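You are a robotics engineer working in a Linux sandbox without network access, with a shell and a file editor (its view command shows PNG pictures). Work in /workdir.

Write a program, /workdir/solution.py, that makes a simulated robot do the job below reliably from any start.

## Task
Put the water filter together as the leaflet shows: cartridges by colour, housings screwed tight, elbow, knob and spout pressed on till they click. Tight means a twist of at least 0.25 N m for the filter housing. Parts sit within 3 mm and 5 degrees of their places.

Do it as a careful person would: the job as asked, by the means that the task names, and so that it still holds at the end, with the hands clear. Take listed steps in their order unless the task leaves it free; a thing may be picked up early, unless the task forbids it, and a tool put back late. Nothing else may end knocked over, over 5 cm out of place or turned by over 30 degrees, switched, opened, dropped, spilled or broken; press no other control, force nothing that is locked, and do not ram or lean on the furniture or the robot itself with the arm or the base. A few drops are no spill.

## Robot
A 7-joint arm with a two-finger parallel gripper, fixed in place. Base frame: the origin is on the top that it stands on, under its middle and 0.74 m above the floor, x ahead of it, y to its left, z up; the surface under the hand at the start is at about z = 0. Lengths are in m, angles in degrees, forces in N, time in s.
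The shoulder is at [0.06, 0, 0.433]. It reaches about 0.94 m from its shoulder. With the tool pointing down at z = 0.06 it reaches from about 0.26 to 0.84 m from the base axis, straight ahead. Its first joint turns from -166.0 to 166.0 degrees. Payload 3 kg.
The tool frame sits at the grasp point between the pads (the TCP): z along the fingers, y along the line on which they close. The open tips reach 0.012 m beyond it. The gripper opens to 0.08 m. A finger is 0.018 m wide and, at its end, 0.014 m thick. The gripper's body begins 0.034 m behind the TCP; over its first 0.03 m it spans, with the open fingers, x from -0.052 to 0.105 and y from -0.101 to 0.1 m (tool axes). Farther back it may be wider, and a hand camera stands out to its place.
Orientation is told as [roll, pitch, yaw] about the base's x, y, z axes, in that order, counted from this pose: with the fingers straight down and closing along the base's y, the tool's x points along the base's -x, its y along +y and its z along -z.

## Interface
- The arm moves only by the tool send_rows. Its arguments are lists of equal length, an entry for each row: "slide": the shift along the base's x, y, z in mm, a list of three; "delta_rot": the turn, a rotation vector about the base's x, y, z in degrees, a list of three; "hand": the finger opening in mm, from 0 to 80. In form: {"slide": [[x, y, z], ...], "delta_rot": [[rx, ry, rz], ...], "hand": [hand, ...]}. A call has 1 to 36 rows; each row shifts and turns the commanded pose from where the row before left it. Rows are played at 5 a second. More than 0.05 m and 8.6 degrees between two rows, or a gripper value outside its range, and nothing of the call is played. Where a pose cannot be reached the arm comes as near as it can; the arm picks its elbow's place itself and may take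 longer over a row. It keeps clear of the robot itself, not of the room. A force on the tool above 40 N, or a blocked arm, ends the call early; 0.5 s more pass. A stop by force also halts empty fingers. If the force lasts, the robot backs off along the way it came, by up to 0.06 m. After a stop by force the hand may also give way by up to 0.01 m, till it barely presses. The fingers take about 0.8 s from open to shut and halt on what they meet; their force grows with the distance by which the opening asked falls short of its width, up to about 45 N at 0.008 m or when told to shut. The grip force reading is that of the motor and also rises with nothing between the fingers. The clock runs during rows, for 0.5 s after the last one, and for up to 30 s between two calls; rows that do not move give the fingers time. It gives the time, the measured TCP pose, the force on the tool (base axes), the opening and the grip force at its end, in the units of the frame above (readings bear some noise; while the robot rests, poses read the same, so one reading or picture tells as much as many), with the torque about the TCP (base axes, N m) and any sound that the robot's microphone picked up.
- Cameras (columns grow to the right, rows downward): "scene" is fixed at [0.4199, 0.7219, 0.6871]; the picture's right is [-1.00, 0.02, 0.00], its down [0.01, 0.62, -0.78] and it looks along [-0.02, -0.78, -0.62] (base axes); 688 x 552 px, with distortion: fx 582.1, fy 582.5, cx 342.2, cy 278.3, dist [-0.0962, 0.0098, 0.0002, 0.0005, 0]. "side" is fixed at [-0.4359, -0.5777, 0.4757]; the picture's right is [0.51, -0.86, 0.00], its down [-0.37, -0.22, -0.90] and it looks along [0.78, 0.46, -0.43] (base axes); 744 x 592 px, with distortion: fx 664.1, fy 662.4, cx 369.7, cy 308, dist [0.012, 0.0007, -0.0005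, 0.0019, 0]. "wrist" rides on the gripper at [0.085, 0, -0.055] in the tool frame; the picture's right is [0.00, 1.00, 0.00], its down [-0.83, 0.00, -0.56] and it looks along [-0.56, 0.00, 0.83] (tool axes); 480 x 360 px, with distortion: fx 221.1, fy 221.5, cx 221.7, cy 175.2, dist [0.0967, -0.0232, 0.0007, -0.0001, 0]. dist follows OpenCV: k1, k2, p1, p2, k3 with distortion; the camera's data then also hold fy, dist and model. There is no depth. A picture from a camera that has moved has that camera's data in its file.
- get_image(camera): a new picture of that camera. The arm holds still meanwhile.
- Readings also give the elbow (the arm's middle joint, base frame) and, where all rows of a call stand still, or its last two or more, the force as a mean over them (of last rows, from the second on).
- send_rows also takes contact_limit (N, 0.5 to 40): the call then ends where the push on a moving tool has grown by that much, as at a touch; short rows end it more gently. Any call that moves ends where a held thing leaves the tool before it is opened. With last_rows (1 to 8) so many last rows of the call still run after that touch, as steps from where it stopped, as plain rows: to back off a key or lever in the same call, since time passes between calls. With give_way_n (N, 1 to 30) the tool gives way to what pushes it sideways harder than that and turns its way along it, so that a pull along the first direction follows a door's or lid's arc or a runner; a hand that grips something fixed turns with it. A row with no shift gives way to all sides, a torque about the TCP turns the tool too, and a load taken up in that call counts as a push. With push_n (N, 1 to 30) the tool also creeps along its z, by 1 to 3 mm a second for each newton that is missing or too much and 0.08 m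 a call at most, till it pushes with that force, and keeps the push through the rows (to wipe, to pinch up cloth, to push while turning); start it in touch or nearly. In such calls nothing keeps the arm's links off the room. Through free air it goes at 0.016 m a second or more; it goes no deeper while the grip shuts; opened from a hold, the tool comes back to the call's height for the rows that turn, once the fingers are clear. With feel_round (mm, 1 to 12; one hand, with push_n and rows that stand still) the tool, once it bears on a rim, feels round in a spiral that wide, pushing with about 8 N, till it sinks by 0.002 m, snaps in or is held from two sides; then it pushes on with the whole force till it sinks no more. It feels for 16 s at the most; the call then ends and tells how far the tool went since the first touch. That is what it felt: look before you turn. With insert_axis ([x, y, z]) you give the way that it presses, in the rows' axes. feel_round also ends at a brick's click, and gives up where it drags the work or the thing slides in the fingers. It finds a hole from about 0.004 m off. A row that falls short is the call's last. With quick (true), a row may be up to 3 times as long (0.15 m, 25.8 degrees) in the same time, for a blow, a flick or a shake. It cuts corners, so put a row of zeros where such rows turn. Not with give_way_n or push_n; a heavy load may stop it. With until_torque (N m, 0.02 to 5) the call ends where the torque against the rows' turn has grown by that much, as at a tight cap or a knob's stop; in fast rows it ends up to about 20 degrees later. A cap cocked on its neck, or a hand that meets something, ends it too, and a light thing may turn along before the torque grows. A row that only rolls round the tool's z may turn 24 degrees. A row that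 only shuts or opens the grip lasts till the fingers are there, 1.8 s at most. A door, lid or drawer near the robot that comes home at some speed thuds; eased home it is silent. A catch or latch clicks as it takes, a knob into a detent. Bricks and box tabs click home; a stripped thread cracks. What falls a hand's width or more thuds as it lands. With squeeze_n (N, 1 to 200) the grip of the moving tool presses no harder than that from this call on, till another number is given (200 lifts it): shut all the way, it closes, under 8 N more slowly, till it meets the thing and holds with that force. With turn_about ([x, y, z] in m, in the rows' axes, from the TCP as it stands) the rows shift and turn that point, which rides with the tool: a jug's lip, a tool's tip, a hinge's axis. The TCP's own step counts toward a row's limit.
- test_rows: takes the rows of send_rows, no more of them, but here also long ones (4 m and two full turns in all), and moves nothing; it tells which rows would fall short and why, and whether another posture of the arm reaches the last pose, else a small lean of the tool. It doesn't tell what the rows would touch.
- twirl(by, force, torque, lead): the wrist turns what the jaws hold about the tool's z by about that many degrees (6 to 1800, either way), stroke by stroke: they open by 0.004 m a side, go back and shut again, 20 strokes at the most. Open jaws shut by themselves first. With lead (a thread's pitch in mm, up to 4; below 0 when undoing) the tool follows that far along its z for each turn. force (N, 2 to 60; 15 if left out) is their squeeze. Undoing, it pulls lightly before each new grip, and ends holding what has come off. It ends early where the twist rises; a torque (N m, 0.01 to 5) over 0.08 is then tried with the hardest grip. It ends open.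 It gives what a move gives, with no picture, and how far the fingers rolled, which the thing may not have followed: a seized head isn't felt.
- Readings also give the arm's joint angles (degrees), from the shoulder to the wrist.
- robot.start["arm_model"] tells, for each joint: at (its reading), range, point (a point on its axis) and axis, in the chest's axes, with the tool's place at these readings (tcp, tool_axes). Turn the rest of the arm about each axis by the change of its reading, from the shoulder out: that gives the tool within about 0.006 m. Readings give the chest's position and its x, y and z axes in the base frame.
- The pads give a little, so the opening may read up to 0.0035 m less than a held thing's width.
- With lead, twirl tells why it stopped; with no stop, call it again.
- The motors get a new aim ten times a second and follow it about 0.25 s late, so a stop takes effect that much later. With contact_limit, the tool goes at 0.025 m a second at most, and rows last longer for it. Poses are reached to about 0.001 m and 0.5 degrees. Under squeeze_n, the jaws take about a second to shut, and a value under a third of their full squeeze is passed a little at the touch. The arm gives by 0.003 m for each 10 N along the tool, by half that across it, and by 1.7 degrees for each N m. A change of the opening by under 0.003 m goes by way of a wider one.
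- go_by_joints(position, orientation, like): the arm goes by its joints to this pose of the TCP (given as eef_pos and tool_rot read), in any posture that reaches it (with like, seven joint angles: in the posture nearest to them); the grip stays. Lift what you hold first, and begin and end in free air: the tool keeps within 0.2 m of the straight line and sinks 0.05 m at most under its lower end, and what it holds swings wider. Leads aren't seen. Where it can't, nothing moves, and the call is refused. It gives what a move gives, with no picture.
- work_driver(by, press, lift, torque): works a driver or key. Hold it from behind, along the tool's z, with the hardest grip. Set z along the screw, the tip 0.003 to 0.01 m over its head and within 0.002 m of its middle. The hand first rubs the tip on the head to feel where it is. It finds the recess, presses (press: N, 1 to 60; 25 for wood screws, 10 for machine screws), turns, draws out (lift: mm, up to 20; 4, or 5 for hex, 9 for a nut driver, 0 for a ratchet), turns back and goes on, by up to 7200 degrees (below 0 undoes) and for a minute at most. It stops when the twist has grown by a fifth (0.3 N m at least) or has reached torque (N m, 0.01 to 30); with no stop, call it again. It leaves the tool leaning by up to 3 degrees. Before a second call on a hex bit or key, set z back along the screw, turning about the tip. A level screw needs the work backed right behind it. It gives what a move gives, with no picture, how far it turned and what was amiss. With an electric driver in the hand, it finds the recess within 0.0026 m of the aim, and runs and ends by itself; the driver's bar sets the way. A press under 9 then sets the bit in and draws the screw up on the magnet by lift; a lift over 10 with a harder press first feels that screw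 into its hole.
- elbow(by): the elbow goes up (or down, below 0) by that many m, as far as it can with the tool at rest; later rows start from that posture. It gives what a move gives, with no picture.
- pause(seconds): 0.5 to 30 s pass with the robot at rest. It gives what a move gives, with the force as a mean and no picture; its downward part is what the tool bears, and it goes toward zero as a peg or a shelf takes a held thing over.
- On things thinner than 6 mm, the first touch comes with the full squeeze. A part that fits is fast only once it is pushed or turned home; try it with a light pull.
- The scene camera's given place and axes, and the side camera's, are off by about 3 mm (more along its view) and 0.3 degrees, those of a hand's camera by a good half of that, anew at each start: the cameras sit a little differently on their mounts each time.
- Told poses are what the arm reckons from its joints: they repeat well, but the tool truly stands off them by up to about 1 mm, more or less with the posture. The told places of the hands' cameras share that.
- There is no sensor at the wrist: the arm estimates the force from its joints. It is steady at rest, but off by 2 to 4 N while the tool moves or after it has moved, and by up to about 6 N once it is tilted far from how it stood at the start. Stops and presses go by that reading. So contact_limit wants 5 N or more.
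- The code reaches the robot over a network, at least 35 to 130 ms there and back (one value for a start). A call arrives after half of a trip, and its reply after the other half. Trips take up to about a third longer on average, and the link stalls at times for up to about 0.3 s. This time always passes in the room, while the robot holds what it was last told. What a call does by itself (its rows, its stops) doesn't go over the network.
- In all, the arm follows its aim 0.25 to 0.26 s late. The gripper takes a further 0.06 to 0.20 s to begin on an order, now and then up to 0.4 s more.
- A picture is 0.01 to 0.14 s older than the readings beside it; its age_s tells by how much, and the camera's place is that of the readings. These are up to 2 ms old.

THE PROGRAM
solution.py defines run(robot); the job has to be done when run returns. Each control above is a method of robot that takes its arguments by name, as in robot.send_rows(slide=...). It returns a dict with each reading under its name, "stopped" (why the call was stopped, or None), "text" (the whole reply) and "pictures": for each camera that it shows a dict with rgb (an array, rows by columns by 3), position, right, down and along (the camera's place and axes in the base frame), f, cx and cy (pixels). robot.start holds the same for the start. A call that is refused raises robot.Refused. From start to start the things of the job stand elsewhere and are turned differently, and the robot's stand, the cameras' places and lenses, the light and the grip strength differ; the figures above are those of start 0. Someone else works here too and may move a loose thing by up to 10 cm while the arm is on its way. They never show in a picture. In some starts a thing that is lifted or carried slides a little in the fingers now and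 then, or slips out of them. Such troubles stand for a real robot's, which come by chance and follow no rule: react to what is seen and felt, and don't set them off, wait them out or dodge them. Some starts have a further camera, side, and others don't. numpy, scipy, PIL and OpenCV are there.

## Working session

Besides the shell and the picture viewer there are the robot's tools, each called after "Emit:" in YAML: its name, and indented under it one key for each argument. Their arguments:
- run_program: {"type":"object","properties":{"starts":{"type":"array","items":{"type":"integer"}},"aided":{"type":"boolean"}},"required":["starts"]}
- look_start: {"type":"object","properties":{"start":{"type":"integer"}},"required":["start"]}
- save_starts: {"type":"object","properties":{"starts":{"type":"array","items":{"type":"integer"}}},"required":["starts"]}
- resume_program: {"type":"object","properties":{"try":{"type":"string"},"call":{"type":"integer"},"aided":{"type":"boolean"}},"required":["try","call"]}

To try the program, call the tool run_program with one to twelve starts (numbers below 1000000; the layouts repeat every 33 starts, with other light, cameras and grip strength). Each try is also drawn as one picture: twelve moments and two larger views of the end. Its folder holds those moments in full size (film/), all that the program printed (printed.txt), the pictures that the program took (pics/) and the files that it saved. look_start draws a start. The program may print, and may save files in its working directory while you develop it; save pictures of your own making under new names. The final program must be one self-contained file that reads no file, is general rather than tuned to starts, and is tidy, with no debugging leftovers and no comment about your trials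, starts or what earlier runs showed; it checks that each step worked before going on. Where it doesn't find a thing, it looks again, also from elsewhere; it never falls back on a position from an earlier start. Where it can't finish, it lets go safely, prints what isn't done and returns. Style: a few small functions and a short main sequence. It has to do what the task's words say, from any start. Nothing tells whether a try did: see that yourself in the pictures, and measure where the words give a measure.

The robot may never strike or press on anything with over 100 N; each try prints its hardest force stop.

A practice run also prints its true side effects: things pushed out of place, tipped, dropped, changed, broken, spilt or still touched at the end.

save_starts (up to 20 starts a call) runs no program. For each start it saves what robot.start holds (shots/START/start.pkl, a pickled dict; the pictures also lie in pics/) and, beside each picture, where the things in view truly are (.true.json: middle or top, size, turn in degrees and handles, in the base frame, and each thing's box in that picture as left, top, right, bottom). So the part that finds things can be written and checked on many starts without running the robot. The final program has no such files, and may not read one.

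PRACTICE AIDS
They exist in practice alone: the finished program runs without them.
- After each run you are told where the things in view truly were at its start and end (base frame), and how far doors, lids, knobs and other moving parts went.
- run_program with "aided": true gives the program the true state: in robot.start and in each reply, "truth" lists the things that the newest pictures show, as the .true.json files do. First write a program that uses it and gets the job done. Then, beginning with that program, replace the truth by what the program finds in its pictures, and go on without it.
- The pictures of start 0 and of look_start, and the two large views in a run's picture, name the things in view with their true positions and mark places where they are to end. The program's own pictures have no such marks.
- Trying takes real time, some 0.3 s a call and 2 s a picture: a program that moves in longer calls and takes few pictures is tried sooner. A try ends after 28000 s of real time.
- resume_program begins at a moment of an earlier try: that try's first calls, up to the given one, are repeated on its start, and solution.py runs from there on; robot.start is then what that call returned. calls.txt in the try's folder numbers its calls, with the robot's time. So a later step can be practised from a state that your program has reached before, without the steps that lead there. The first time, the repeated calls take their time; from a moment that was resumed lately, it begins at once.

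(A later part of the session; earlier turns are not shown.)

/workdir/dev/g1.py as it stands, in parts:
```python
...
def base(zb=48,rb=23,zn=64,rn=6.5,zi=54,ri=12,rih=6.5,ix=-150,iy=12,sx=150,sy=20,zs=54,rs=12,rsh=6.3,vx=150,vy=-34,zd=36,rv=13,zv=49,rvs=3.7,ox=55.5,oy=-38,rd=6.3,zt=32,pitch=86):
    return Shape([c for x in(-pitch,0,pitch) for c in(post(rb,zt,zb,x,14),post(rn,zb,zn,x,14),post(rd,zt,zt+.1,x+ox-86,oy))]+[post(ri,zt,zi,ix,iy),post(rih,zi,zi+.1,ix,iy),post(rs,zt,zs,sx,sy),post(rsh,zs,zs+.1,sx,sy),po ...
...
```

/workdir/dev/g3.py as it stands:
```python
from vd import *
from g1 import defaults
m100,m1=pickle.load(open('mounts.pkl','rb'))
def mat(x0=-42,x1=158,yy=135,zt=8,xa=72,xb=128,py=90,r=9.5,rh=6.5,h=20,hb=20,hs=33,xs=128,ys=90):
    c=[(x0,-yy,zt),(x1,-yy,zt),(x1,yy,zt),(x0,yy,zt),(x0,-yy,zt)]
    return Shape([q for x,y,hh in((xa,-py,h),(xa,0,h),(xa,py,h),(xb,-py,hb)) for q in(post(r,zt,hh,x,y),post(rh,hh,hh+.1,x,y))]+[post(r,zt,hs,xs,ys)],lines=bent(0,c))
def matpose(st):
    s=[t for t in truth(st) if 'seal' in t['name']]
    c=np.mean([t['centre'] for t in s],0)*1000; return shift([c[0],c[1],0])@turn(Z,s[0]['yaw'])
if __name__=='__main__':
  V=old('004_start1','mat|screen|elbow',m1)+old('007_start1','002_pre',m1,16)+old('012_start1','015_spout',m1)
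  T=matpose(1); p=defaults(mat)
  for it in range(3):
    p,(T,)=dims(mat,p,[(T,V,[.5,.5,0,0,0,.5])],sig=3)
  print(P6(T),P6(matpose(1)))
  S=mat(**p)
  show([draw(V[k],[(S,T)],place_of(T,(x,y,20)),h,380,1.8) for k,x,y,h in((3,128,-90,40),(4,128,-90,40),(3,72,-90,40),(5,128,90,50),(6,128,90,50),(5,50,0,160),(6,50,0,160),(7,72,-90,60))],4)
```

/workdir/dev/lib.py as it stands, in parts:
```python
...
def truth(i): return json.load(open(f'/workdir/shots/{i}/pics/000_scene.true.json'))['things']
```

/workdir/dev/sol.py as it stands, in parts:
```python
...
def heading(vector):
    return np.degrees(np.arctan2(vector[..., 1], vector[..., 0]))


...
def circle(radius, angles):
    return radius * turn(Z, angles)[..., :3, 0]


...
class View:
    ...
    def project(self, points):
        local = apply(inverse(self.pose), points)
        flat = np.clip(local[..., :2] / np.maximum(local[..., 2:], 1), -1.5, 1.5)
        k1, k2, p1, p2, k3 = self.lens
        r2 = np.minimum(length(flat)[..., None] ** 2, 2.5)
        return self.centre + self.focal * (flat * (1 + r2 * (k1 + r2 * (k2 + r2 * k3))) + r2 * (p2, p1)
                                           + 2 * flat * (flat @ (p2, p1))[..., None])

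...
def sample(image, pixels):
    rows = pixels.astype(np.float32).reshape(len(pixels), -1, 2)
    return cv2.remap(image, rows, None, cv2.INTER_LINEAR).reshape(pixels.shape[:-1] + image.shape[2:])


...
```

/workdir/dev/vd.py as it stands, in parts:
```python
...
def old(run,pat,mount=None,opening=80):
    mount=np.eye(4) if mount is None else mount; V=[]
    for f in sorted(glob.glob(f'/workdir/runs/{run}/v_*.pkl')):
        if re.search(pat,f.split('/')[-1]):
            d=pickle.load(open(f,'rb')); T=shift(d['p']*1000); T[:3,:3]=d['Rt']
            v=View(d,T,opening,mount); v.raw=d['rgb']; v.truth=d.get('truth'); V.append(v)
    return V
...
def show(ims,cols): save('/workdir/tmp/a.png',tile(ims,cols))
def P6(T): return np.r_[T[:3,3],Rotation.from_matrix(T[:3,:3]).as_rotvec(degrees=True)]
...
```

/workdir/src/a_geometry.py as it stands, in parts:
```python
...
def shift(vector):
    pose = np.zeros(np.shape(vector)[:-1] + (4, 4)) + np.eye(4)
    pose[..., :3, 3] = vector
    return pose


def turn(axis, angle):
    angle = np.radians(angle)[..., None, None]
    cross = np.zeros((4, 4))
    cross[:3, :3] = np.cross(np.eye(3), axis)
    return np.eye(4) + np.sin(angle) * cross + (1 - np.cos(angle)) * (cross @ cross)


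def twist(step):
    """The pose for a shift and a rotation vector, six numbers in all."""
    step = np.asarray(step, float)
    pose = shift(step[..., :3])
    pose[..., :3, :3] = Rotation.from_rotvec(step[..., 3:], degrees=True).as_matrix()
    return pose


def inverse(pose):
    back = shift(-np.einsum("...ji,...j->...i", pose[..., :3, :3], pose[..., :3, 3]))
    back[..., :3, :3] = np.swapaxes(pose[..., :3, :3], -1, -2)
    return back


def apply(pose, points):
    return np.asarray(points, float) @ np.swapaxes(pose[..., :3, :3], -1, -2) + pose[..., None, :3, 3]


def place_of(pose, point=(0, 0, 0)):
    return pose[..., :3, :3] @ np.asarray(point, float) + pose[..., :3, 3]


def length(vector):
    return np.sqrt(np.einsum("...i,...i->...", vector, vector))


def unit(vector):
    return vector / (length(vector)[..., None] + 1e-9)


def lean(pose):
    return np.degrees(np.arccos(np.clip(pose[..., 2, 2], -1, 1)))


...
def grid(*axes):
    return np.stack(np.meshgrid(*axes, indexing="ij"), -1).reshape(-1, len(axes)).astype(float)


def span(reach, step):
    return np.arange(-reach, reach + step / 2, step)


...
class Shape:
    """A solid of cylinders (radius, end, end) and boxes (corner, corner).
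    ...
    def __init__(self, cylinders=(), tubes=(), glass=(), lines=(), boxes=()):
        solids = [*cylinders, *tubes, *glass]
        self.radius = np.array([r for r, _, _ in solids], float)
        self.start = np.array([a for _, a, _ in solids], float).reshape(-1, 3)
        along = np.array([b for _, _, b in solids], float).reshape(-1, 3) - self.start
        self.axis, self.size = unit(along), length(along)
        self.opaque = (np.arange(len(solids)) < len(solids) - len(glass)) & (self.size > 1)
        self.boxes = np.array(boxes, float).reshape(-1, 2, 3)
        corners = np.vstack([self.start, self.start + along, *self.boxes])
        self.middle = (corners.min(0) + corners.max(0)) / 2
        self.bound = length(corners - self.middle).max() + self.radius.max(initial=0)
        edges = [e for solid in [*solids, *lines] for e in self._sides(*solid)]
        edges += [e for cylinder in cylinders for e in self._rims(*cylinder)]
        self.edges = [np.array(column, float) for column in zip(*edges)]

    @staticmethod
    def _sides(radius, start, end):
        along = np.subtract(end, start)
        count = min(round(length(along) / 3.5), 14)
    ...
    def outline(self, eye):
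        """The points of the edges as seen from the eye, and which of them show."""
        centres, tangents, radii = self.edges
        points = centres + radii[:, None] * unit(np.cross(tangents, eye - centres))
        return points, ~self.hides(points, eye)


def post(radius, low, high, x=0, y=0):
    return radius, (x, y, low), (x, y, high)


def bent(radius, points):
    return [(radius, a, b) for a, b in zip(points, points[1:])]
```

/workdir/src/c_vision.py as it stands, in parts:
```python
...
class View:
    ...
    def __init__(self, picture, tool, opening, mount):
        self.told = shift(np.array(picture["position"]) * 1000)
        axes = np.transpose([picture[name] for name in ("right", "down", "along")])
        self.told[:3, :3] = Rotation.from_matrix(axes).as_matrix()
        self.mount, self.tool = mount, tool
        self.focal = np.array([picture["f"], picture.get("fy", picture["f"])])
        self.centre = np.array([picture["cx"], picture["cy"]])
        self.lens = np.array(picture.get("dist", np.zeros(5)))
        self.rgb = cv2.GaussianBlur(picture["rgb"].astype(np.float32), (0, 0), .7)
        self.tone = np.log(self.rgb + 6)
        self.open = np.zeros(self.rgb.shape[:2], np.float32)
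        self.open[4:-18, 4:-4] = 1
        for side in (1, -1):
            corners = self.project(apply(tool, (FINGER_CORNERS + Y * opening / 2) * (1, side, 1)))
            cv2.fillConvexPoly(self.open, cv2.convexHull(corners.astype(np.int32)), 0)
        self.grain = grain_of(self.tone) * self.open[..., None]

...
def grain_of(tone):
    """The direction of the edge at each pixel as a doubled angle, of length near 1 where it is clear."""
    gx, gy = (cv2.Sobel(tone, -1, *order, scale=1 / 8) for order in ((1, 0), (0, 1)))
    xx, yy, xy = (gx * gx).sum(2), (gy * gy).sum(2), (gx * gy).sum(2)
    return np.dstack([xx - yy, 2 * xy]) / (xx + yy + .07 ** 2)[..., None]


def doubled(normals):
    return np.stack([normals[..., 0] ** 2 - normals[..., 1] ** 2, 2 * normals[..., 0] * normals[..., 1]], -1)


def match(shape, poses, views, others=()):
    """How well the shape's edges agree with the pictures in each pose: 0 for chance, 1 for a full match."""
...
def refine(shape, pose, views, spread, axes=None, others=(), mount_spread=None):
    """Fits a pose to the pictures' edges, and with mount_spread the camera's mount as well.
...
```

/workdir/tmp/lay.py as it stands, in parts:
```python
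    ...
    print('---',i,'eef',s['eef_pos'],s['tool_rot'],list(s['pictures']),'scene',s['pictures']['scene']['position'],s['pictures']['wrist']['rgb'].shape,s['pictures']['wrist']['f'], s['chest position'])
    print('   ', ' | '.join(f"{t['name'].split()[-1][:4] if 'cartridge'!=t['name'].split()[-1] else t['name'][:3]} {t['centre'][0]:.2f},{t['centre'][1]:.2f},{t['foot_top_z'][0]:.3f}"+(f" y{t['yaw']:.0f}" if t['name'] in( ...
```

View /workdir/tmp/a.png

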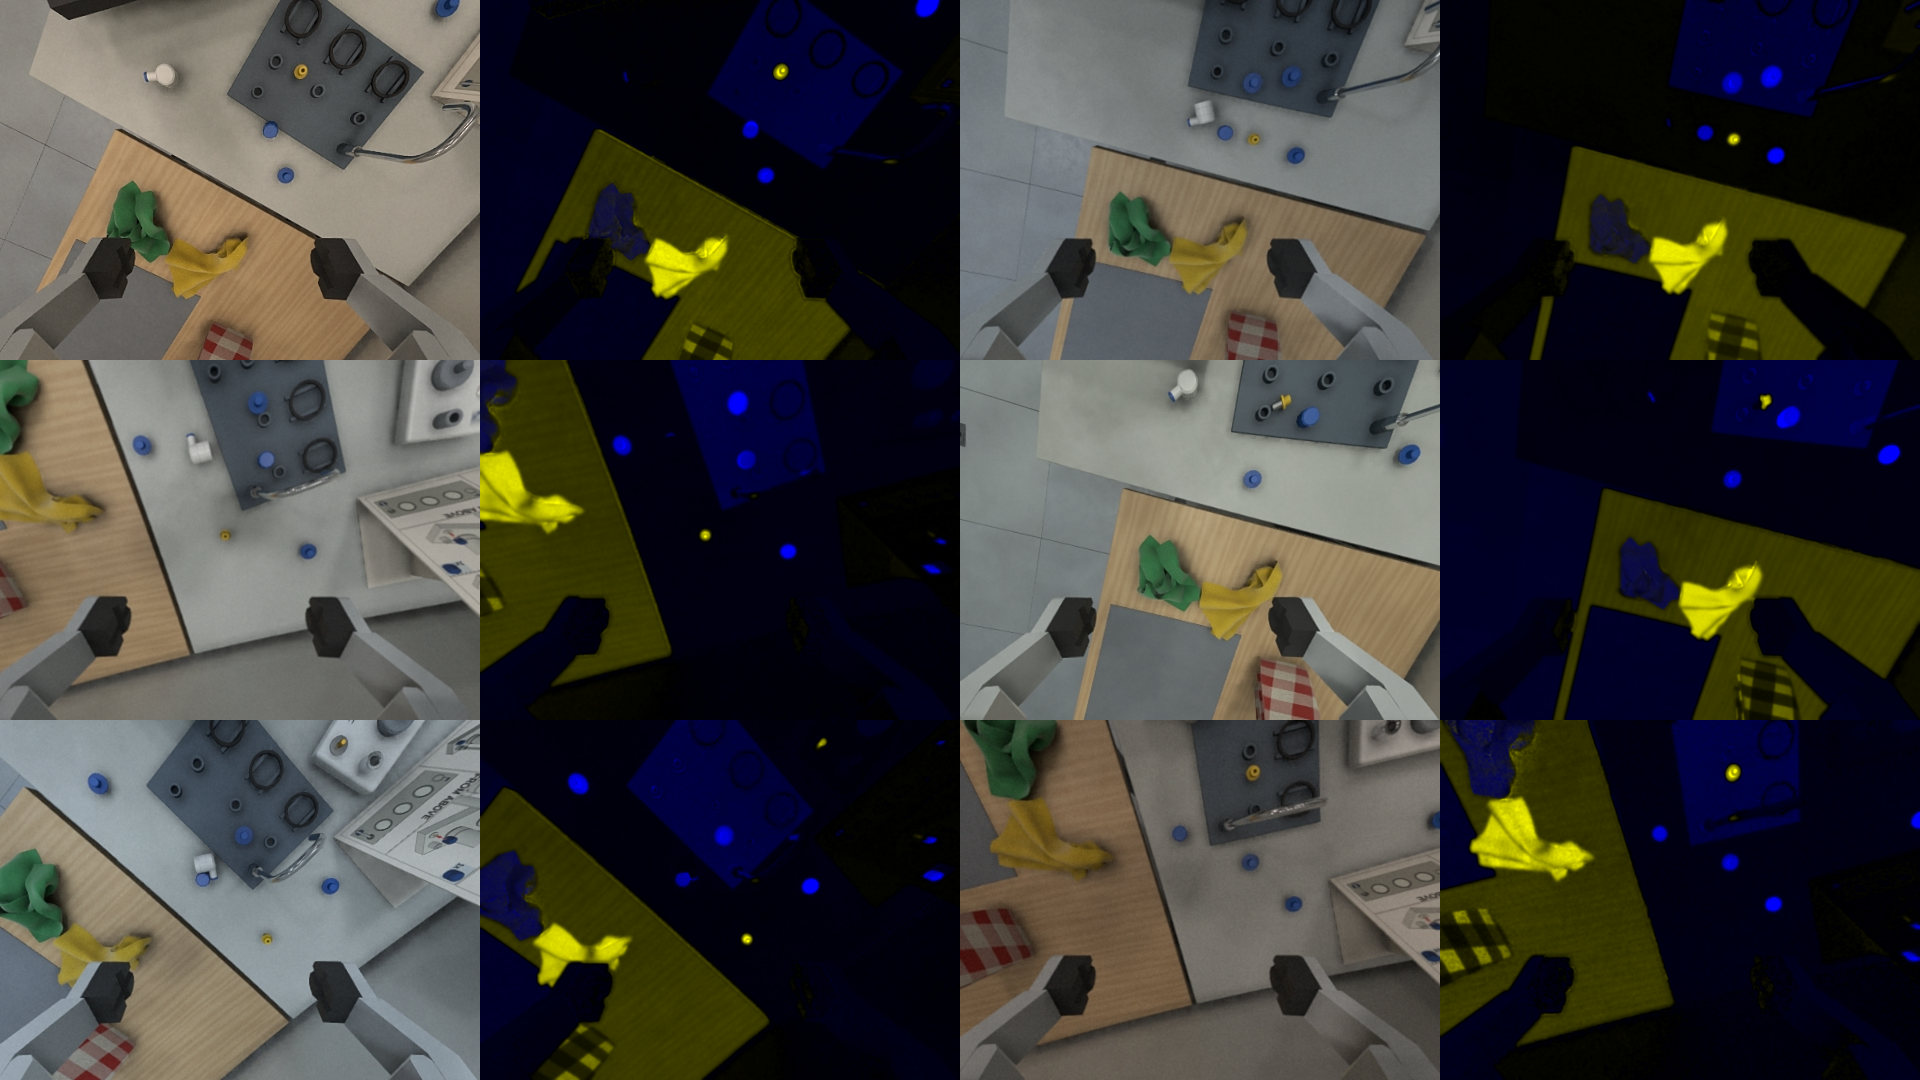

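```bash
cd /workdir && grep -h "" runs/013_start*/log.txt runs/011*/log.txt | grep -n -i -B2 -A8 "w 45\.[5-9]" | cut -c1-150 | head -40; cd dev; cat > g8.py <<'E'
from vd import *
import collections
D=collections.defaultdict(list)
for st in(0,2,9,10,14,16,20,26,29,32):
    V=old(f'014_start{st}','.')
    for t in truth(st):
        for key,r,z in(('white',14,90),('black',14,90),('orange',14,90),('stopper',10,13),('screen',5,20),('elbow',9,20),('filter housing',10,90),('seal',26,2),('base',40,32)):
            if key in t['name']:
                P=np.r_[np.array(t['centre'][:2])*1000,t['foot_top_z'][0]*1000+z]+circle(r,np.arange(0,360,45))
                for v in V:
                    px=v.project(P)
                    if sample(v.open,px).min()>.99:
                        br=v.tone.sum(2); m=np.median(v.tone[br>np.median(br)],0); c=np.median(sample(v.tone,px),0)-m
                        D[key].append([c.mean(),c[0]-c[1],c[2]-c[1]])
for k,a in D.items(): print(k,len(a),*np.percentile(a,[5,50,95],axis=0).T)
E
python3 g8.py
```

```text
27-line 28.7 p 389.5 -181.6 46.4 r 0.1 0.1 46.1 F 0.1 -0.9 -0.4 Tz -0.05 w 70.1 0.0
28-fix 29.5 p 388.9 -181.3 47.0 r 0.1 0.1 46.6 F 0.6 -1.1 -1.4 Tz -0.03 w 70.1 0.1
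29:grip 31.1 p 388.9 -181.6 47.0 r -0.2 -0.1 46.5 F 0.5 0.3 -3.2 Tz -0.02 w 45.9 26.4
30:lift 33.5 p 387.8 -180.9 65.1 r 0.2 -0.1 46.5 F -0.6 -0.6 -18.7 Tz 0.03 w 45.7 27.1
31-   TRUE ter base [0.399, -0.19, 0.05] 46.0 0 [0.018, 0.082] [0.35, 0.116, 0.064]
32:line 36.2 p 317.6 -112.5 65.6 r 0.0 -0.3 46.5 F 1.0 -1.1 -18.1 Tz 0.17 w 45.7 27.0
33:line 37.7 p 316.8 -112.2 65.6 r 0.2 0.1 80.6 F 0.7 -1.1 -17.3 Tz -0.1 w 45.7 27.1
34-   TRUE ter base [0.331, -0.114, 0.051] 80.0 0 [0.018, 0.083] [0.35, 0.116, 0.064]
35:down 40.5 p 317.3 -112.7 47.4 r 0.1 0.2 81.1 F 0.0 0.0 -16.5 Tz 0.07 w 45.7 26.8
36-grip 41.7 p 317.4 -112.8 47.4 r 0.0 0.2 81.1 F 0.6 0.1 0.1 Tz -0.07 w 69.8 0.1
37-line 43.1 p 317.3 -112.4 147.8 r 0.0 0.1 81.1 F 0.4 0.9 -0.4 Tz 0.21 w 69.8 0.1
38-   TRUE ter base [0.331, -0.114, 0.032] 81.0 0 [0.0, 0.064] [0.35, 0.116, 0.064]
39- 0.0 p 442.2 -198.9 317.1 r 0.1 0.0 0.0 F 0.0 0.0 0.0 Tz 0.0 w 80.0 0.1
40-variant 0
41-jump 1.6 p 438.5 -81.0 317.4 r 2.3 -1.1 0.8 F -1.1 -0.1 0.4 Tz 0.16 w 80.0 0.0
42-    want [ 11. -19. -25. 157.  -8.  41.  -8.] got [ 10. -19. -24. 156.  -8.  41.  -8.]
43-jump 3.0 p 399.9 -0.0 300.2 r 0.0 -0.1 -0.2 F -1.1 -0.9 0.0 Tz 0.21 w 80.0 0.0
--
243-line 35.0 p 388.7 -181.8 46.1 r 0.1 0.1 46.1 F -0.2 -1.4 1.1 Tz 0.04 w 69.7 0.0
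244-fix 35.8 p 389.6 -181.6 47.6 r -0.3 -0.4 46.2 F -0.5 -1.3 0.3 Tz 0.04 w 69.7 0.0
245:grip 37.5 p 389.5 -181.4 47.4 r -0.2 -0.3 46.1 F -3.3 1.1 13.6 Tz 0.01 w 45.8 38.1
246:lift 40.0 p 389.2 -181.5 65.5 r 0.1 -0.4 46.1 F -1.3 -0.3 -17.2 Tz -0.08 w 45.8 37.8
247-   TRUE ter base [0.399, -0.19, 0.05] 46.0 0 [0.018, 0.083] [0.35, 0.116, 0.064]
248:line 42.3 p 338.6 -132.9 64.2 r 0.0 -0.1 46.6 F -0.1 -1.7 -17.7 Tz 0.02 w 45.8 37.7
249:line 43.1 p 338.3 -132.9 64.9 r -0.3 -0.2 46.1 F -0.8 -1.5 -16.8 Tz -0.13 w 45.8 37.6
250-   TRUE ter base [0.348, -0.142, 0.05] 46.0 0 [0.017, 0.082] [0.35, 0.116, 0.064]
251:down 46.1 p 338.4 -132.9 47.3 r -0.2 -0.2 46.1 F 0.1 -1.7 -16.7 Tz -0.02 w 45.8 37.9
252-grip 47.3 p 338.6 -133.5 47.1 r -0.2 -0.2 46.1 F -0.8 0.4 0.2 Tz -0.03 w 69.8 0.1
253-line 48.8 p 338.4 -132.7 146.3 r -0.2 -0.2 46.1 F -0.2 -0.3 -0.9 Tz -0.16 w 69.8 0.1
254-   TRUE ter base [0.348, -0.142, 0.032] 46.0 0 [0.0, 0.064] [0.35, 0.116, 0.064]
255- 0.0 p 6.3 -427.7 340.0 r 0.0 0.0 0.0 F 0.0 0.0 0.0 Tz 0.0 w 80.0 0.1
256-variant 0 Wed Dec 23 12:53:44 2026
257-up 1.2 p 6.3 -427.6 339.8 r 0.0 0.0 0.0 F -0.1 0.0 0.3 Tz 0.03 w 30.0 0.1
258-jump 5.5 p 268.7 -119.7 270.1 r -0.2 -28.0 -30.0 F -0.7 -1.6 1.1 Tz 0.01 w 30.0 0.2
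259-line 6.7 p 268.6 -119.9 205.0 r -0.1 -28.0 -30.0 F -0.3 -1.0 0.4 Tz 0.09 w 30.0 0.1 out of reach, approached as far as the arm can: row 3 (row 3: 
--
277-line 38.2 p 279.5 -285.3 99.2 r 0.0 -28.0 46.3 F 0.0 -2.1 -0.1 Tz 0.32 w 49.3 27.2
278-fix 39.0 p 281.2 -284.3 100.4 r 0.0 -28.0 45.8 F -0.2 -1.8 -0.4 Tz 0.31 w 49.3 26.6
279:INS elbow 45.8 p 280.1 -284.8 74.9 r 0.0 -28.0 46.3 F -0.5 0.9 6.4 Tz 0.18 w 49.3 27.0 heard: snap stopped in row 31: F changed by as much as was 
280-open 47.3 p 280.1 -284.7 74.9 r 0.0 -28.0 46.3 F 0.3 -0.6 0.2 Tz 0.23 w 65.4 0.1
base 32 [-0.01  0.11  0.21] [-0.    0.01  0.02] [0.01 0.02 0.02]
seal 140 [-1.48 -1.33 -1.15] [-0.1  -0.04  0.  ] [0.03 0.06 0.1 ]
white 28 [0.   0.14 0.27] [0.02 0.03 0.04] [-0.04 -0.02 -0.01]
stopper 164 [-0.82 -0.66 -0.48] [-0.5  -0.35 -0.2 ] [0.38 0.52 0.59]
orange 28 [-0.34 -0.26 -0.17] [0.35 0.36 0.39] [-0.43 -0.4  -0.38]
screen 65 [-0.8  -0.53 -0.33] [0.07 0.16 0.2 ] [-1.32 -0.95 -0.64]
filter housing 51 [-0.62 -0.29 -0.18] [-0.13 -0.12  0.12] [0.04 0.06 0.07]
elbow 61 [-0.11  0.17  0.3 ] [-0.06 -0.01  0.02] [-0.01  0.01  0.04]
black 16 [-1.26 -1.15 -1.05] [-0.02 -0.    0.01] [0.03 0.03 0.05]
```

```bash
cd /workdir && python3 - <<'E'
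import re
s=open('src/a_geometry.py').read()
s=s.replace('''        self.edges = [np.array(column, float) for column in zip(*edges)]
''','''        self.edges = [np.array(column, float) for column in zip(*edges)]
        self.balls = np.array([(*(start + axis * along), radius)
                               for start, axis, size, radius in zip(self.start, self.axis, self.size, self.radius)
                               for along in np.arange(min(radius, size) / 2, size, max(radius, 8)) if size > 1])
''')
s=s.replace('''def bent(radius, points):''','''def disc(radius, height, x=0, y=0):
    return post(radius, height, height + .1, x, y)


def bent(radius, points):''')
s=s.replace('''def lean(pose):''','''def raised(pose, height):
    return shift(np.multiply.outer(height, Z)) @ pose


def withdrawn(tool, way):
    return tool @ shift(np.multiply.outer(way, -Z))


def lean(pose):''')
open('src/a_geometry.py','w').write(s)
E
cat > src/b_parts.py <<'E'


# ------------------------------------------------------------------- parts

# Colours as logarithms of red, green and blue, counted from the table's.
WHITE, BLACK, GLASS = (.1, .1, .1), (-1.15, -1.15, -1.1), (-.4, -.28, -.22)
BLUE, YELLOW, ORANGE = (-1.07, -.72, -.2), (-.1, -.27, -1.22), (.1, -.25, -.65)
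SPINS, PITCHES = np.arange(0, 360, 10), span(70, 5)
BOSSES = (-86, 0, 86)
SEAL_RADIUS = 26.25


@dataclass(eq=False)
class Kind:
    """What is known of a sort of thing. Its frame stands on its foot."""
    name: str
    shape: Shape
    colour: tuple = None
    patch: tuple = (0, 0)       # radius and height of a circle inside its colour
    ring: tuple = None          # radius and height of the rim it is spotted by
    tumbles: tuple = ()         # (roll, tip) of the ways it may lie on its side
    grips: list = field(default_factory=list)
    round: bool = True
    count: int = 1
    depth: float = 0            # how far it slides into its seat
    clicks: bool = False


@dataclass(eq=False)
class Thing:
    kind: Kind
    pose: np.ndarray
    loose: bool = True

    @property
    def shape(self):
        return self.kind.shape

    @property
    def middle(self):
        return place_of(self.pose, self.shape.middle)


def grips(width, point, spins=None, pitches=PITCHES, aside=0, above=False):
    """Pairs of a width and tool poses that hold a part alike.

    The pads' middle is at the point, or with above their lowest corner.
    """
    found = []
    for spin, pitch in product([SPINS] if spins is None else np.reshape(spins, (-1, 1)), pitches):
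        rise = above * 9.3 * (np.cos(np.radians(pitch)) + abs(np.sin(np.radians(pitch))))
        found.append((width, shift(point) @ turn(Z, spin) @ shift((0, aside, rise)) @ withdrawn(turn(Y, 180 + pitch), 3)))
    return found


def cartridge(name, colour):
    return Kind(name + " cartridge", Shape([post(20, 0, 96), disc(6.8, 96), disc(6.8, -.1)]), colour, (14, 88), (20, 96),
                [(0, 90)], grips(39.5, (0, 0, 78)), depth=16)


BASE = Kind("base", Shape(
    [solid for x in BOSSES for solid in (post(22.7, 32, 47.2, x, 14), post(6.3, 47.2, 62.6, x, 14), disc(6.2, 32, x - 30.6, -38))]
    + [post(12, 32, 53.5, -150, 12), disc(6.5, 53.5, -150, 12), post(12, 32, 53.2, 150, 20), disc(6.5, 53.2, 150, 20),
       post(12.9, 32, 36, 150, -34), post(3.8, 36, 47.4, 150, -34)], boxes=[((-175, -58, 0), (175, 58, 33))]),
    ring=(22.7, 47.2), grips=grips(45.6, (0, 14, 34.7), (0, 180), span(35, 5), above=True), round=False)
MAT = Kind("mat", Shape(
    [solid for x, y, top in ((72.4, -90, 20.4), (72.4, 0, 20.4), (72.4, 90, 20.4), (128.4, -90, 27))
     for solid in (post(10.2, 8, top, x, y), disc(6.6, top, x, y))] + [post(10.2, 8, 32, 128.1, 105.2)],
    lines=bent(0, [(-41.3, -134.6, 8), (158.3, -134.6, 8), (158.3, 134.6, 8), (-41.3, 134.6, 8), (-41.3, -134.6, 8)]),
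    boxes=[((-41.3, -134.6, 0), (158.3, 134.6, 8))]
    + [((-31, y + rail - 2, 8), (31, y + rail + 2, 16)) for y in (-90, 0, 90) for rail in (-17, 17)]), round=False)
SEAL = Kind("seal", Shape(tubes=bent(2.25, circle(SEAL_RADIUS, np.arange(0, 361, 15)) + 2.25 * Z)), BLACK, (SEAL_RADIUS, 2),
            (28.5, 2.25), count=3,
            grips=[grip for side in (1, -1) for low, pitches in ((.7, span(10, 10)), (-3, span(40, 5)))
                   for grip in grips(5.5, (0, 0, low), None, pitches, side * SEAL_RADIUS, above=True)])
CARTRIDGES = cartridge("white", WHITE), cartridge("black", BLACK), cartridge("orange", ORANGE)
STOPPER = Kind("stopper", Shape([post(6.6, 0, 10.8), post(15.9, 10.8, 13.3), post(7, 13.3, 24)]), BLUE, (9, 13), None,
               [(0, 48)], grips(13.4, (0, 0, 14.5), above=True), count=3, depth=10)
HOUSING = Kind("housing", Shape([disc(28.7, 20), disc(23.3, 20), disc(24.7, 127)], glass=[post(29, 0, 20), post(25.7, 20, 127)]),
               GLASS, (10, 90), (23.3, 20), [(0, 91.5)], grips(51.6, (0, 0, 110)), count=3, depth=116)
SCREEN = Kind("screen", Shape([post(5.9, 0, 17), post(10.8, 17, 18.8), post(6.3, 18.8, 28.3), disc(2.8, 28.3)]), YELLOW, (4, 21), None,
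              [(0, 74), (0, 114)], grips(12, (0, 0, 19.5), above=True), depth=16)
ELBOW = Kind("elbow", Shape([post(16, 0, 35.3), (7.2, (16, 0, 28.3), (29.6, 0, 28.3)), (7.4, (29.6, 0, 28.3), (33.8, 0, 28.3))]),
             WHITE, (9, 18), None, [(75, 90), (-75, 90)],
             grips(49.3, (9, 0, 27), (90, -90)) + grips(31.6, (0, 0, 24), [s + d for s in (0, 180) for d in (-30, -15, 0, 15, 30)]),
             round=False, depth=9, clicks=True)
KNOB = Kind("knob", Shape([post(13.4, 0, 19.8)]), BLUE, (7, 11), None, [(0, 90)], grips(27, (0, 0, 4), above=True), depth=12, clicks=True)
ARCH = [(37 - 37 * np.cos(angle), 0, 132.5 + 37 * np.sin(angle)) for angle in np.linspace(0, np.pi, 13)]
SPOUT = Kind("spout", Shape([post(9.3, 19, 42)], tubes=[post(5, 0, 19), *bent(4.7, [(0, 0, 42), *ARCH, (74, 0, 122)])]),
             grips=grips(9.3, (1, 0, 142), (0, 180), span(50, 5)), round=False, depth=18, clicks=True)
PARTS = SEAL, *CARTRIDGES, STOPPER, HOUSING, SCREEN, ELBOW, KNOB, SPOUT

# The leaflet's steps, each with the pose of its part on the base.
STEPS = [*((SEAL, shift((x, 14, 32))) for x in BOSSES),
         *((kind, shift((x, 14, 48))) for kind, x in zip(CARTRIDGES, BOSSES)),
         *((STOPPER, shift((x, 14, 133.5))) for x in BOSSES),
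         *((HOUSING, shift((x, 14, 44))) for x in BOSSES),
         (SCREEN, shift((-150, 12, 37.5))),
         (ELBOW, shift((-150, 12, 45)) @ turn(Z, 90)),
         (KNOB, shift((150, -34, 35.5))),
         (SPOUT, shift((150, 20, 36)) @ turn(Z, -90))]
SPOUT_ON_MAT = shift((128.1, 105.2, 13.5)) @ turn(Z, 180) @ turn(Y, 3)
E
python3 - <<'E'
s=open('/workdir/src/c_vision.py').read()
s=s.replace('''        self.tone = np.log(self.rgb + 6)
''','''        tone = np.log(self.rgb + 6)
        self.tone = tone - np.median(tone[tone.sum(2) >= np.median(tone.sum(2))], 0)
''')
open('/workdir/src/c_vision.py','w').write(s)
E
cat > src/d_finding.py <<'E'


# ----------------------------------------------------------------- finding

def off_colour(tone, colour):
    miss = tone - colour
    return length(miss - .7 * miss.mean(-1, keepdims=True))


def likeness(kind, poses, views, others=()):
    """The match of the edges, less what the colour is off."""
    score = match(kind.shape, poses, views, others)
    if kind.colour is None:
        return score
    radius, height = kind.patch
    points = apply(poses, circle(radius, np.arange(0, 360, 60)) + height * Z)
    miss, count = 1e-3, 1e-3
    for view in views:
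        pixels = view.project(points)
        shows = sample(view.open, pixels)
        miss += (np.clip(off_colour(sample(view.tone, pixels), kind.colour) - .3, 0, .5) * shows).sum(-1)
        count += shows.sum(-1)
    return score - miss / count


def ring_cue(radius):
    offsets = grid(*[span(2 * round(radius / 2) + 4, 2)] * 2)
    weights = np.exp(-((length(offsets) - radius) / 1.8) ** 2)
    kernel = (doubled(unit(offsets)) * weights[:, None] / weights.sum()).reshape(round(len(offsets) ** .5), -1, 2)

    def cue(tone, shows):
        grain = grain_of(tone) * shows[..., None]
        return sum(cv2.filter2D(grain[..., k], -1, kernel[..., k].T) for k in (0, 1))
    return cue


def blob_cue(colour, radius):
    def cue(tone, shows):
        tint = tone.mean(2) if colour == WHITE else -np.minimum(off_colour(tone, colour), .8)
        inner, outer = (cv2.GaussianBlur(tint * shows, (0, 0), radius * k) / (cv2.GaussianBlur(shows, (0, 0), radius * k) + .01)
                        for k in (.25, .7))
        return (inner - outer) * shows
    return cue


def sites(cue, views, middle, reach, level, count):
    """The places round the middle, at that level, where the cue is strongest."""
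    axis = span(reach, 2)
    points = (grid(axis, axis, [level]) + middle * (1, 1, 0)).reshape(len(axis), -1, 3)
    total, seen = 0, .5
    for view in views:
        pixels = view.project(points)
        shows = sample(view.open, pixels)
        total, seen = total + cue(sample(view.tone, pixels), shows), seen + shows
    strength = total / seen
    peaks = (strength == ndimage.maximum_filter(strength, 9)) & (strength > .04)
    return points[peaks][np.argsort(-strength[peaks])[:count]] * (1, 1, 0)


def resting(kind, attitudes, floors):
    """Poses on these floors, with the middle of the colour above the origin."""
    rims = np.vstack([kind.shape.outline(1e4 * eye)[0] for eye in (X, Y)])
    poses = attitudes @ shift(-kind.patch[1] * Z)
    return np.concatenate([raised(poses, floor - apply(poses, rims)[..., 2].min(1)) for floor in floors])


def climb(kind, poses, views, spread, others=()):
    """The best pose to be found near any of these, and its likeness."""
    dice = np.random.default_rng(0)
    for scale in (1, .6, .35):
        best = poses[np.argsort(-likeness(kind, poses, views))[:12]]
        axes = shift(place_of(best, kind.shape.middle)).repeat(25, 0)
        poses = np.concatenate([best, axes @ twist(dice.normal(0, scale, (len(axes), 6)) * spread) @ inverse(axes) @ best.repeat(25, 0)])
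    pose = refine(kind.shape, poses[likeness(kind, poses, views, others).argmax()], views, spread, others=others)
    return likeness(kind, pose[None], views, others)[0], pose


def facing(views, point):
    return [view for view in views if sample(view.open, view.project([point]))[0] > .5]


def sightings(kind, views, middle, reach, fallen, others=()):
    """Pairs of a likeness and a pose where a part of this kind may be."""
    yaws = turn(Z, SPINS)[:, None]
    floors = (16, 0) if kind is SEAL else (0, 8)
    standing = resting(kind, np.eye(4)[None] if kind.round else yaws[:, 0], floors)
    lying = [resting(kind, (yaws @ turn(X, roll) @ turn(Y, 0) @ turn(Y, tip))[:, 0], floors) for roll, tip in kind.tumbles]
    return []
E
echo
```

```text
(no output)
```

```bash
cd /workdir && python3 - <<'E'
s=open('src/d_finding.py').read()
s=s[:s.index('def sightings')]
s+='''def rests(kind, floors, fallen):
    """The poses in which a part may stand, and if fallen also lie, over the origin."""
    yaws = turn(Z, SPINS)
    attitudes = [yaws[:1] if kind.round else yaws]
    attitudes += [yaws @ turn(Y, tip) @ turn(Z, roll) for roll, tip in kind.tumbles if fallen]
    return resting(kind, np.concatenate(attitudes), floors)


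def settle(kind, poses, views, others=()):
    """As climb, for a part that most likely rests squarely but may lean on something."""
    score, pose = climb(kind, poses, views, (2.5, 2.5, 0, 0, 0, 5), others)
    if score > .15 and not kind.ring:
        leaning = climb(kind, pose[None], views, (2, 2, 3, 10, 10, 5), others)
        if leaning[0] > score + .06:
            return leaning
    return score, pose


def sightings(kind, views, middle, reach, fallen=False, others=()):
    """Pairs of a likeness and a pose where a part of this kind may be."""
    guesses, count = [], kind.count + 3
    for floor in ((16, 0, 8) if kind is SEAL else (0, 8))[:3 if fallen else 1] if kind.ring else ():
        radius, height = kind.ring
        guesses += [(site, shift([floor * Z])) for site in sites(ring_cue(radius), views, middle, reach, floor + height, count)]
    if kind.tumbles and (fallen or not kind.ring):
        offsets = shift(grid(*[span(kind.shape.bound / 6, 4)] * 2, [0]))
        poses = (offsets[:, None] @ rests(kind, (0, 8), True)).reshape(-1, 4, 4)
        cue = blob_cue(kind.colour, kind.patch[0] + 7)
        guesses += [(site, poses) for site in sites(cue, views, middle, reach, 20, count + 1)]
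    return [settle(kind, shift(site) @ poses, facing(views, site + 20 * Z), others) for site, poses in guesses]


def turned_about(kind, places, offsets, views):
    """The best pose of a large thing that has one of the offsets at one of the places."""
    poses = shift(places)[:, None, None] @ turn(Z, np.arange(0, 360, 2))[:, None] @ shift(-np.array(offsets))
    return climb(kind, poses.reshape(-1, 4, 4), views, (2, 2, 0, 0, 0, 1))
'''
open('src/d_finding.py','w').write(s)
E
cd dev; cat > d1.py <<'E'
from vd import *
import time
from g3 import matpose
NAMES={'seal':'seal','white cartridge':'white','black cartridge':'black','orange cartridge':'orange','stopper':'stopper','housing':'filter housing','screen':'screen','elbow':'elbow','spout':'spout','base':'base','knob':'knob'}
def err(st,kind,pose):
    T=[t for t in truth(st) if NAMES[kind.name] in t['name']]
    if not T: return 999,None
    d=[length(np.array(t['centre'])*1000-place_of(pose,(9,0,18) if kind is ELBOW else (0,0,(t['size'][2]*500)))) for t in T]; k=int(np.argmin(d)); return d[k],T[k]
if __name__=='__main__':
  for st in map(int,sys.argv[1:]):
    V=old(f'014_start{st}','survey'); mid=np.array([250,0,0.]); t=time.time()
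    s,B=turned_about(BASE,sites(ring_cue(22.7),V,mid,640,47.2,8),[(0,14,0)],V)
    B=refine(BASE.shape,B,V,[2,2,0,0,0,1],mount_spread=[2,2,2,.2,.2,.2])
    print('START',st,'base %.2f %.1f'%(s,err(st,BASE,B)[0]),'%.1fs'%(time.time()-t))
    for kind in PARTS[:-1]:
        t=time.time(); S=sorted(sightings(kind,V,mid,640),key=lambda x:-x[0])
        print('  ',kind.name[:7],'%.0fs'%(time.time()-t),*['%.2f(%.0f,%.0f°)'%(s,err(st,kind,p)[0],lean(p)) for s,p in S[:kind.count+3]])
        if kind is SEAL:
            t=time.time(); s,M=turned_about(MAT,[place_of(p)*(1,1,0) for _,p in S[:3]],[(0,y,0) for y in(-90,0,90)],V); print('   mat %.2f'%s,P6(inverse(matpose(st))@M),'%.0fs'%(time.time()-t))
E
export OMP_NUM_THREADS=1 OPENBLAS_NUM_THREADS=1; python3 d1.py 0 9 14 > ../tmp/o1 & sleep 1; python3 d1.py 16 32 2; wait; cat ../tmp/o1
```

```text
START 16 base 0.63 0.7 13.5s
START 0 base 0.53 1.3 13.5sTraceback (most recent call last):
  File "/workdir/dev/d1.py", line 16, in <module>
    t=time.time(); S=sorted(sightings(kind,V,mid,640),key=lambda x:-x[0])
                            ~~~~~~~~~^^^^^^^^^^^^^^^^
  File "/workdir/dev/sol.py", line 518, in sightings
    return [settle(kind, shift(site) @ poses, facing(views, site + 20 * Z), others) for site, poses in guesses]
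            ~~~~~~^^^^^^^^^^^^^^^^^^^^^^^^^^^^^^^^^^^^^^^^^^^^^^^^^^^^^^^^^^^^^^^^^
  File "/workdir/dev/sol.py", line 499, in settle
    score, pose = climb(kind, poses, views, (2.5, 2.5, 0, 0, 0, 5), others)
                  ~~~~~^^^^^^^^^^^^^^^^^^^^^^^^^^^^^^^^^^^^^^^^^^^^^^^^^^^^
  File "/workdir/dev/sol.py", line 481, in climb
    pose = refine(kind.shape, poses[likeness(kind, poses, views, others).argmax()], views, spread, others=others)
  File "/workdir/dev/sol.py", line 389, in refine
    mount, fit = views[0].mount.copy(), np.zeros(12)
                 ~~~~~^^^
IndexError: list index out of range
Traceback (most recent call last):
  File "/workdir/dev/d1.py", line 16, in <module>
    t=time.time(); S=sorted(sightings(kind,V,mid,640),key=lambda x:-x[0])
                            ~~~~~~~~~^^^^^^^^^^^^^^^^
  File "/workdir/dev/sol.py", line 518, in sightings
    return [settle(kind, shift(site) @ poses, facing(views, site + 20 * Z), others) for site, poses in guesses]
            ~~~~~~^^^^^^^^^^^^^^^^^^^^^^^^^^^^^^^^^^^^^^^^^^^^^^^^^^^^^^^^^^^^^^^^^
  File "/workdir/dev/sol.py", line 499, in settle
    score, pose = climb(kind, poses, views, (2.5, 2.5, 0, 0, 0, 5), others)
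                  ~~~~~^^^^^^^^^^^^^^^^^^^^^^^^^^^^^^^^^^^^^^^^^^^^^^^^^^^^
  File "/workdir/dev/sol.py", line 481, in climb
    pose = refine(kind.shape, poses[likeness(kind, poses, views, others).argmax()], views, spread, others=others)
  File "/workdir/dev/sol.py", line 389, in refine
    mount, fit = views[0].mount.copy(), np.zeros(12)
                 ~~~~~^^^
IndexError: list index out of range
```

```bash
cd /workdir && python3 - <<'E'
s=open('src/d_finding.py').read()
s=s.replace('''others) for site, poses in guesses]''','''others)
            for site, poses in guesses if facing(views, site + 20 * Z)]''')
s=s[:s.index('def turned_about')]+'''def turned_about(kind, places, offsets, views):
    """The best pose of a large thing that has one of the offsets at one of the places."""
    poses = (turn(Z, np.arange(0, 360, 3))[:, None] @ shift(-np.array(offsets))).reshape(-1, 4, 4)
    return max((climb(kind, shift(place) @ poses, facing(views, place), (2, 2, 0, 0, 0, 1))
                for place in places if facing(views, place)), key=lambda found: found[0], default=(0, None))
'''
open('src/d_finding.py','w').write(s)
E
cd dev; export OMP_NUM_THREADS=1 OPENBLAS_NUM_THREADS=1; python3 d1.py 0 9 14 > ../tmp/o1 & sleep 1; python3 d1.py 16 32 2; wait; cat ../tmp/o1
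```

```text
START 16 base 0.63 0.8 16.5s
   seal 2s 0.73(1,0°) 0.72(0,0°) 0.55(1,0°) 0.48(626,0°) 0.43(578,0°)
   mat 0.53 [-0.15 -0.05  0.    0.    0.   -0.38] 4s
   white c 1s 0.64(1,0°) 0.56(90,0°) 0.56(314,0°) 0.13(1071,0°)
   black c 1s 0.89(1,0°) 0.41(248,0°) 0.32(89,0°) -0.08(999,0°)
   orange  1s 0.84(1,0°) 0.49(247,0°) 0.41(312,0°) 0.03(1011,0°)
   stopper 4s 0.68(1,0°) 0.67(0,0°) 0.60(0,0°) 0.42(124,0°) 0.24(427,48°) 0.01(244,48°)
   housing 1s 0.63(1,0°) 0.59(1,0°) 0.44(530,0°) 0.44(1,0°)
   screen 4s 0.32(307,114°) 0.32(5,0°) 0.27(460,114°) 0.16(383,74°)
   elbow 6s 0.50(14,0°) 0.32(386,90°) 0.25(406,90°) 0.15(596,90°)
   knob 2s 0.72(999,0°) 0.68(999,0°) 0.64(999,0°) 0.60(999,37°)
START 32 base 0.63 0.7 16.4s
   seal 3s 0.73(1,0°) 0.64(2,0°) 0.51(578,0°) 0.49(549,0°)
   mat 0.54 [-1.12 -0.94  0.    0.    0.    0.08] 3s
   white c 1s 0.67(1,0°) 0.52(217,0°) 0.05(579,0°) -0.13(524,0°)
   black c 1s 0.36(357,0°) 0.30(150,0°) 0.13(582,0°) -0.14(508,0°)
   orange  1s 0.78(0,0°) 0.42(216,0°) -0.17(660,0°) -0.32(401,0°)
   stopper 4s 0.64(1,0°) 0.58(2,0°) 0.56(1,0°) 0.40(109,0°) 0.16(277,0°) -0.05(273,48°)
   housing 1s 0.71(1,0°) 0.65(1,0°) 0.45(566,0°) 0.43(576,0°) 0.28(411,0°)
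   screen 3s 0.56(1,0°) 0.31(275,114°) 0.19(382,114°) 0.18(406,114°)
   elbow 6s 0.44(1,90°) 0.28(895,107°) 0.16(704,0°) 0.16(747,90°)
   knob 2s 0.62(999,0°) 0.59(999,0°) 0.57(999,0°) 0.55(999,26°)
START 2 base 0.63 0.5 16.6s
   seal 2s 0.73(1,0°) 0.70(0,0°) 0.69(1,0°) 0.53(762,0°) 0.49(643,0°)
   mat 0.54 [-1.   -0.51 -0.    0.    0.    0.  ] 3s
   white c 1s 0.63(1,0°) 0.53(319,0°) 0.29(185,0°) 0.22(303,0°)
   black c 1s 0.39(262,0°) 0.29(147,0°) 0.28(40,0°) 0.15(155,0°)
   orange  1s 0.82(0,0°) 0.39(318,0°) 0.08(241,0°) 0.08(282,0°)
   stopper 4s 0.68(1,0°) 0.59(99,29°) 0.52(0,0°) 0.49(2,0°) 0.35(126,75°) -0.05(130,48°)
   housing 1s 0.67(1,0°) 0.60(1,0°) 0.43(582,0°) 0.42(594,0°) 0.37(584,0°) -0.41(142,0°)
   screen 3s 0.60(0,0°) 0.34(164,74°) 0.32(183,114°) 0.23(241,114°)
   elbow 4s 0.43(519,90°) 0.42(2,17°) 0.30(940,90°) 0.24(942,90°)
   knob 1s 0.78(999,0°) 0.70(999,0°) 0.63(999,33°) 0.58(999,27°)
START 0 base 0.52 1.3 13.6s
   seal 3s 0.74(1,0°) 0.70(1,0°) 0.66(1,0°) 0.53(476,0°) 0.51(747,0°)
   mat 0.57 [0.54 0.04 0.   0.   0.   0.32] 4s
   white c 1s 0.62(1,0°) 0.52(288,0°) 0.48(112,0°) 0.25(240,0°)
   black c 1s 0.88(0,0°) 0.36(392,0°) 0.24(112,0°) 0.18(192,0°)
   orange  1s 0.82(1,0°) 0.44(392,0°) 0.37(288,0°) 0.10(423,0°)
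   stopper 4s 0.67(1,0°) 0.64(1,0°) 0.60(1,0°) 0.53(530,48°) 0.50(95,0°) -0.01(305,48°)
   housing 1s 0.64(1,0°) 0.61(1,0°) 0.46(1,0°) 0.43(486,0°) 0.38(509,0°) -0.42(132,0°)
   screen 3s 0.70(1,0°) 0.38(330,70°) 0.32(359,114°) 0.26(432,114°)
   elbow 4s 0.28(962,90°) 0.28(394,90°) 0.22(753,0°) 0.22(811,90°)
   knob 2s 0.74(999,21°) 0.64(999,0°) 0.60(999,0°) 0.58(999,0°)
START 9 base 0.59 1.3 16.6s
   seal 2s 0.73(1,0°) 0.68(1,0°) 0.27(164,0°)
   mat 0.54 [ 0.96 -0.71  0.    0.    0.   -0.52] 3s
   white c 1s 0.56(2,0°) 0.51(181,0°) 0.49(84,0°) 0.06(447,0°)
   black c 1s 0.88(2,0°) 0.35(247,0°) 0.22(80,0°) -0.19(380,0°)
   orange  1s 0.80(2,0°) 0.42(250,0°) 0.33(184,0°) -0.15(623,0°)
   stopper 4s 0.63(3,0°) 0.59(3,0°) 0.57(2,0°) 0.57(97,32°) 0.12(516,48°) 0.05(413,48°)
   housing 1s 0.68(2,0°) 0.66(3,0°) 0.63(2,0°) 0.43(588,0°) 0.39(580,0°)
   screen 4s 0.59(3,0°) 0.31(192,114°) 0.19(265,114°) 0.19(205,114°)
   elbow 4s 0.45(2,90°) 0.43(625,91°) 0.40(512,89°) 0.26(951,90°)
   knob 2s 0.79(999,0°) 0.63(999,0°) 0.54(999,30°) 0.50(999,32°)
START 14 base 0.61 0.9 15.8s
   seal 2s 0.73(1,0°) 0.72(1,0°)
   mat 0.56 [ 0.14 -0.57 -0.    0.    0.   -0.43] 3s
   white c 1s 0.62(1,0°) 0.53(204,0°) 0.47(85,0°) -0.12(1068,0°)
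   black c 1s 0.87(2,0°) 0.38(287,0°) 0.28(84,0°) -0.17(1064,0°)
   orange  1s 0.80(1,0°) 0.43(289,0°) 0.39(205,0°) 0.03(1136,0°)
   stopper 4s 0.66(3,0°) 0.61(2,0°) 0.54(354,0°) 0.53(2,0°) 0.49(89,37°) 0.02(175,48°)
   housing 1s 0.63(2,0°) 0.45(514,0°) 0.42(540,0°)
   screen 4s 0.61(2,0°) 0.42(581,74°) 0.30(368,76°) 0.24(436,114°)
   elbow 6s 0.44(1,90°) 0.43(644,90°) 0.28(224,90°) 0.20(581,0°)
   knob 2s 0.79(999,21°) 0.72(999,0°) 0.66(999,16°) 0.56(999,71°)
```

```bash
cd /workdir/dev; python3 - <<'E'
from vd import *
ims=[]
for st,ks in((14,range(1,5)),(32,range(2,6)),(2,range(2,6))):
    V=old(f'014_start{st}','survey')
    for k in ks: ims.append(V[k+ (0 if st!=14 else 1)].raw[::-1,::-1])
show(ims,4)
R=[]
for i in range(33):
    for t in truth(i): R.append((np.hypot(t['centre'][0]*1000-60,t['centre'][1]*1000),heading(np.array(t['centre'])-(.06,0,0)),t['name'][-12:]))
for n in set(r[2] for r in R):
    a=np.array([r[:2] for r in R if r[2]==n]); print(n,len(a),np.percentile(a[:,0],[0,10,50,90,100]).round(),np.percentile(a[:,1],[0,100]).round())
E
```

```text
inlet screen 33 [154. 210. 360. 513. 619.] [-113.   17.]
inlet elbow 33 [119. 165. 272. 370. 483.] [-128.   -8.]
n neck spout 33 [310. 327. 374. 429. 445.] [-85.  18.]
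lter housing 99 [367. 454. 619. 767. 850.] [ -5. 121.]
housing seal 99 [115. 172. 260. 364. 398.] [-96.  51.]
filter base 33 [214. 233. 302. 463. 498.] [-29.  73.]
ic cartridge 33 [265. 279. 416. 557. 620.] [ 17. 106.]
idge stopper 99 [196. 294. 405. 536. 618.] [-100.   86.]
nt cartridge 33 [364. 417. 509. 655. 715.] [ -9. 102.]
on cartridge 33 [346. 456. 563. 714. 803.] [-17.  75.]
```

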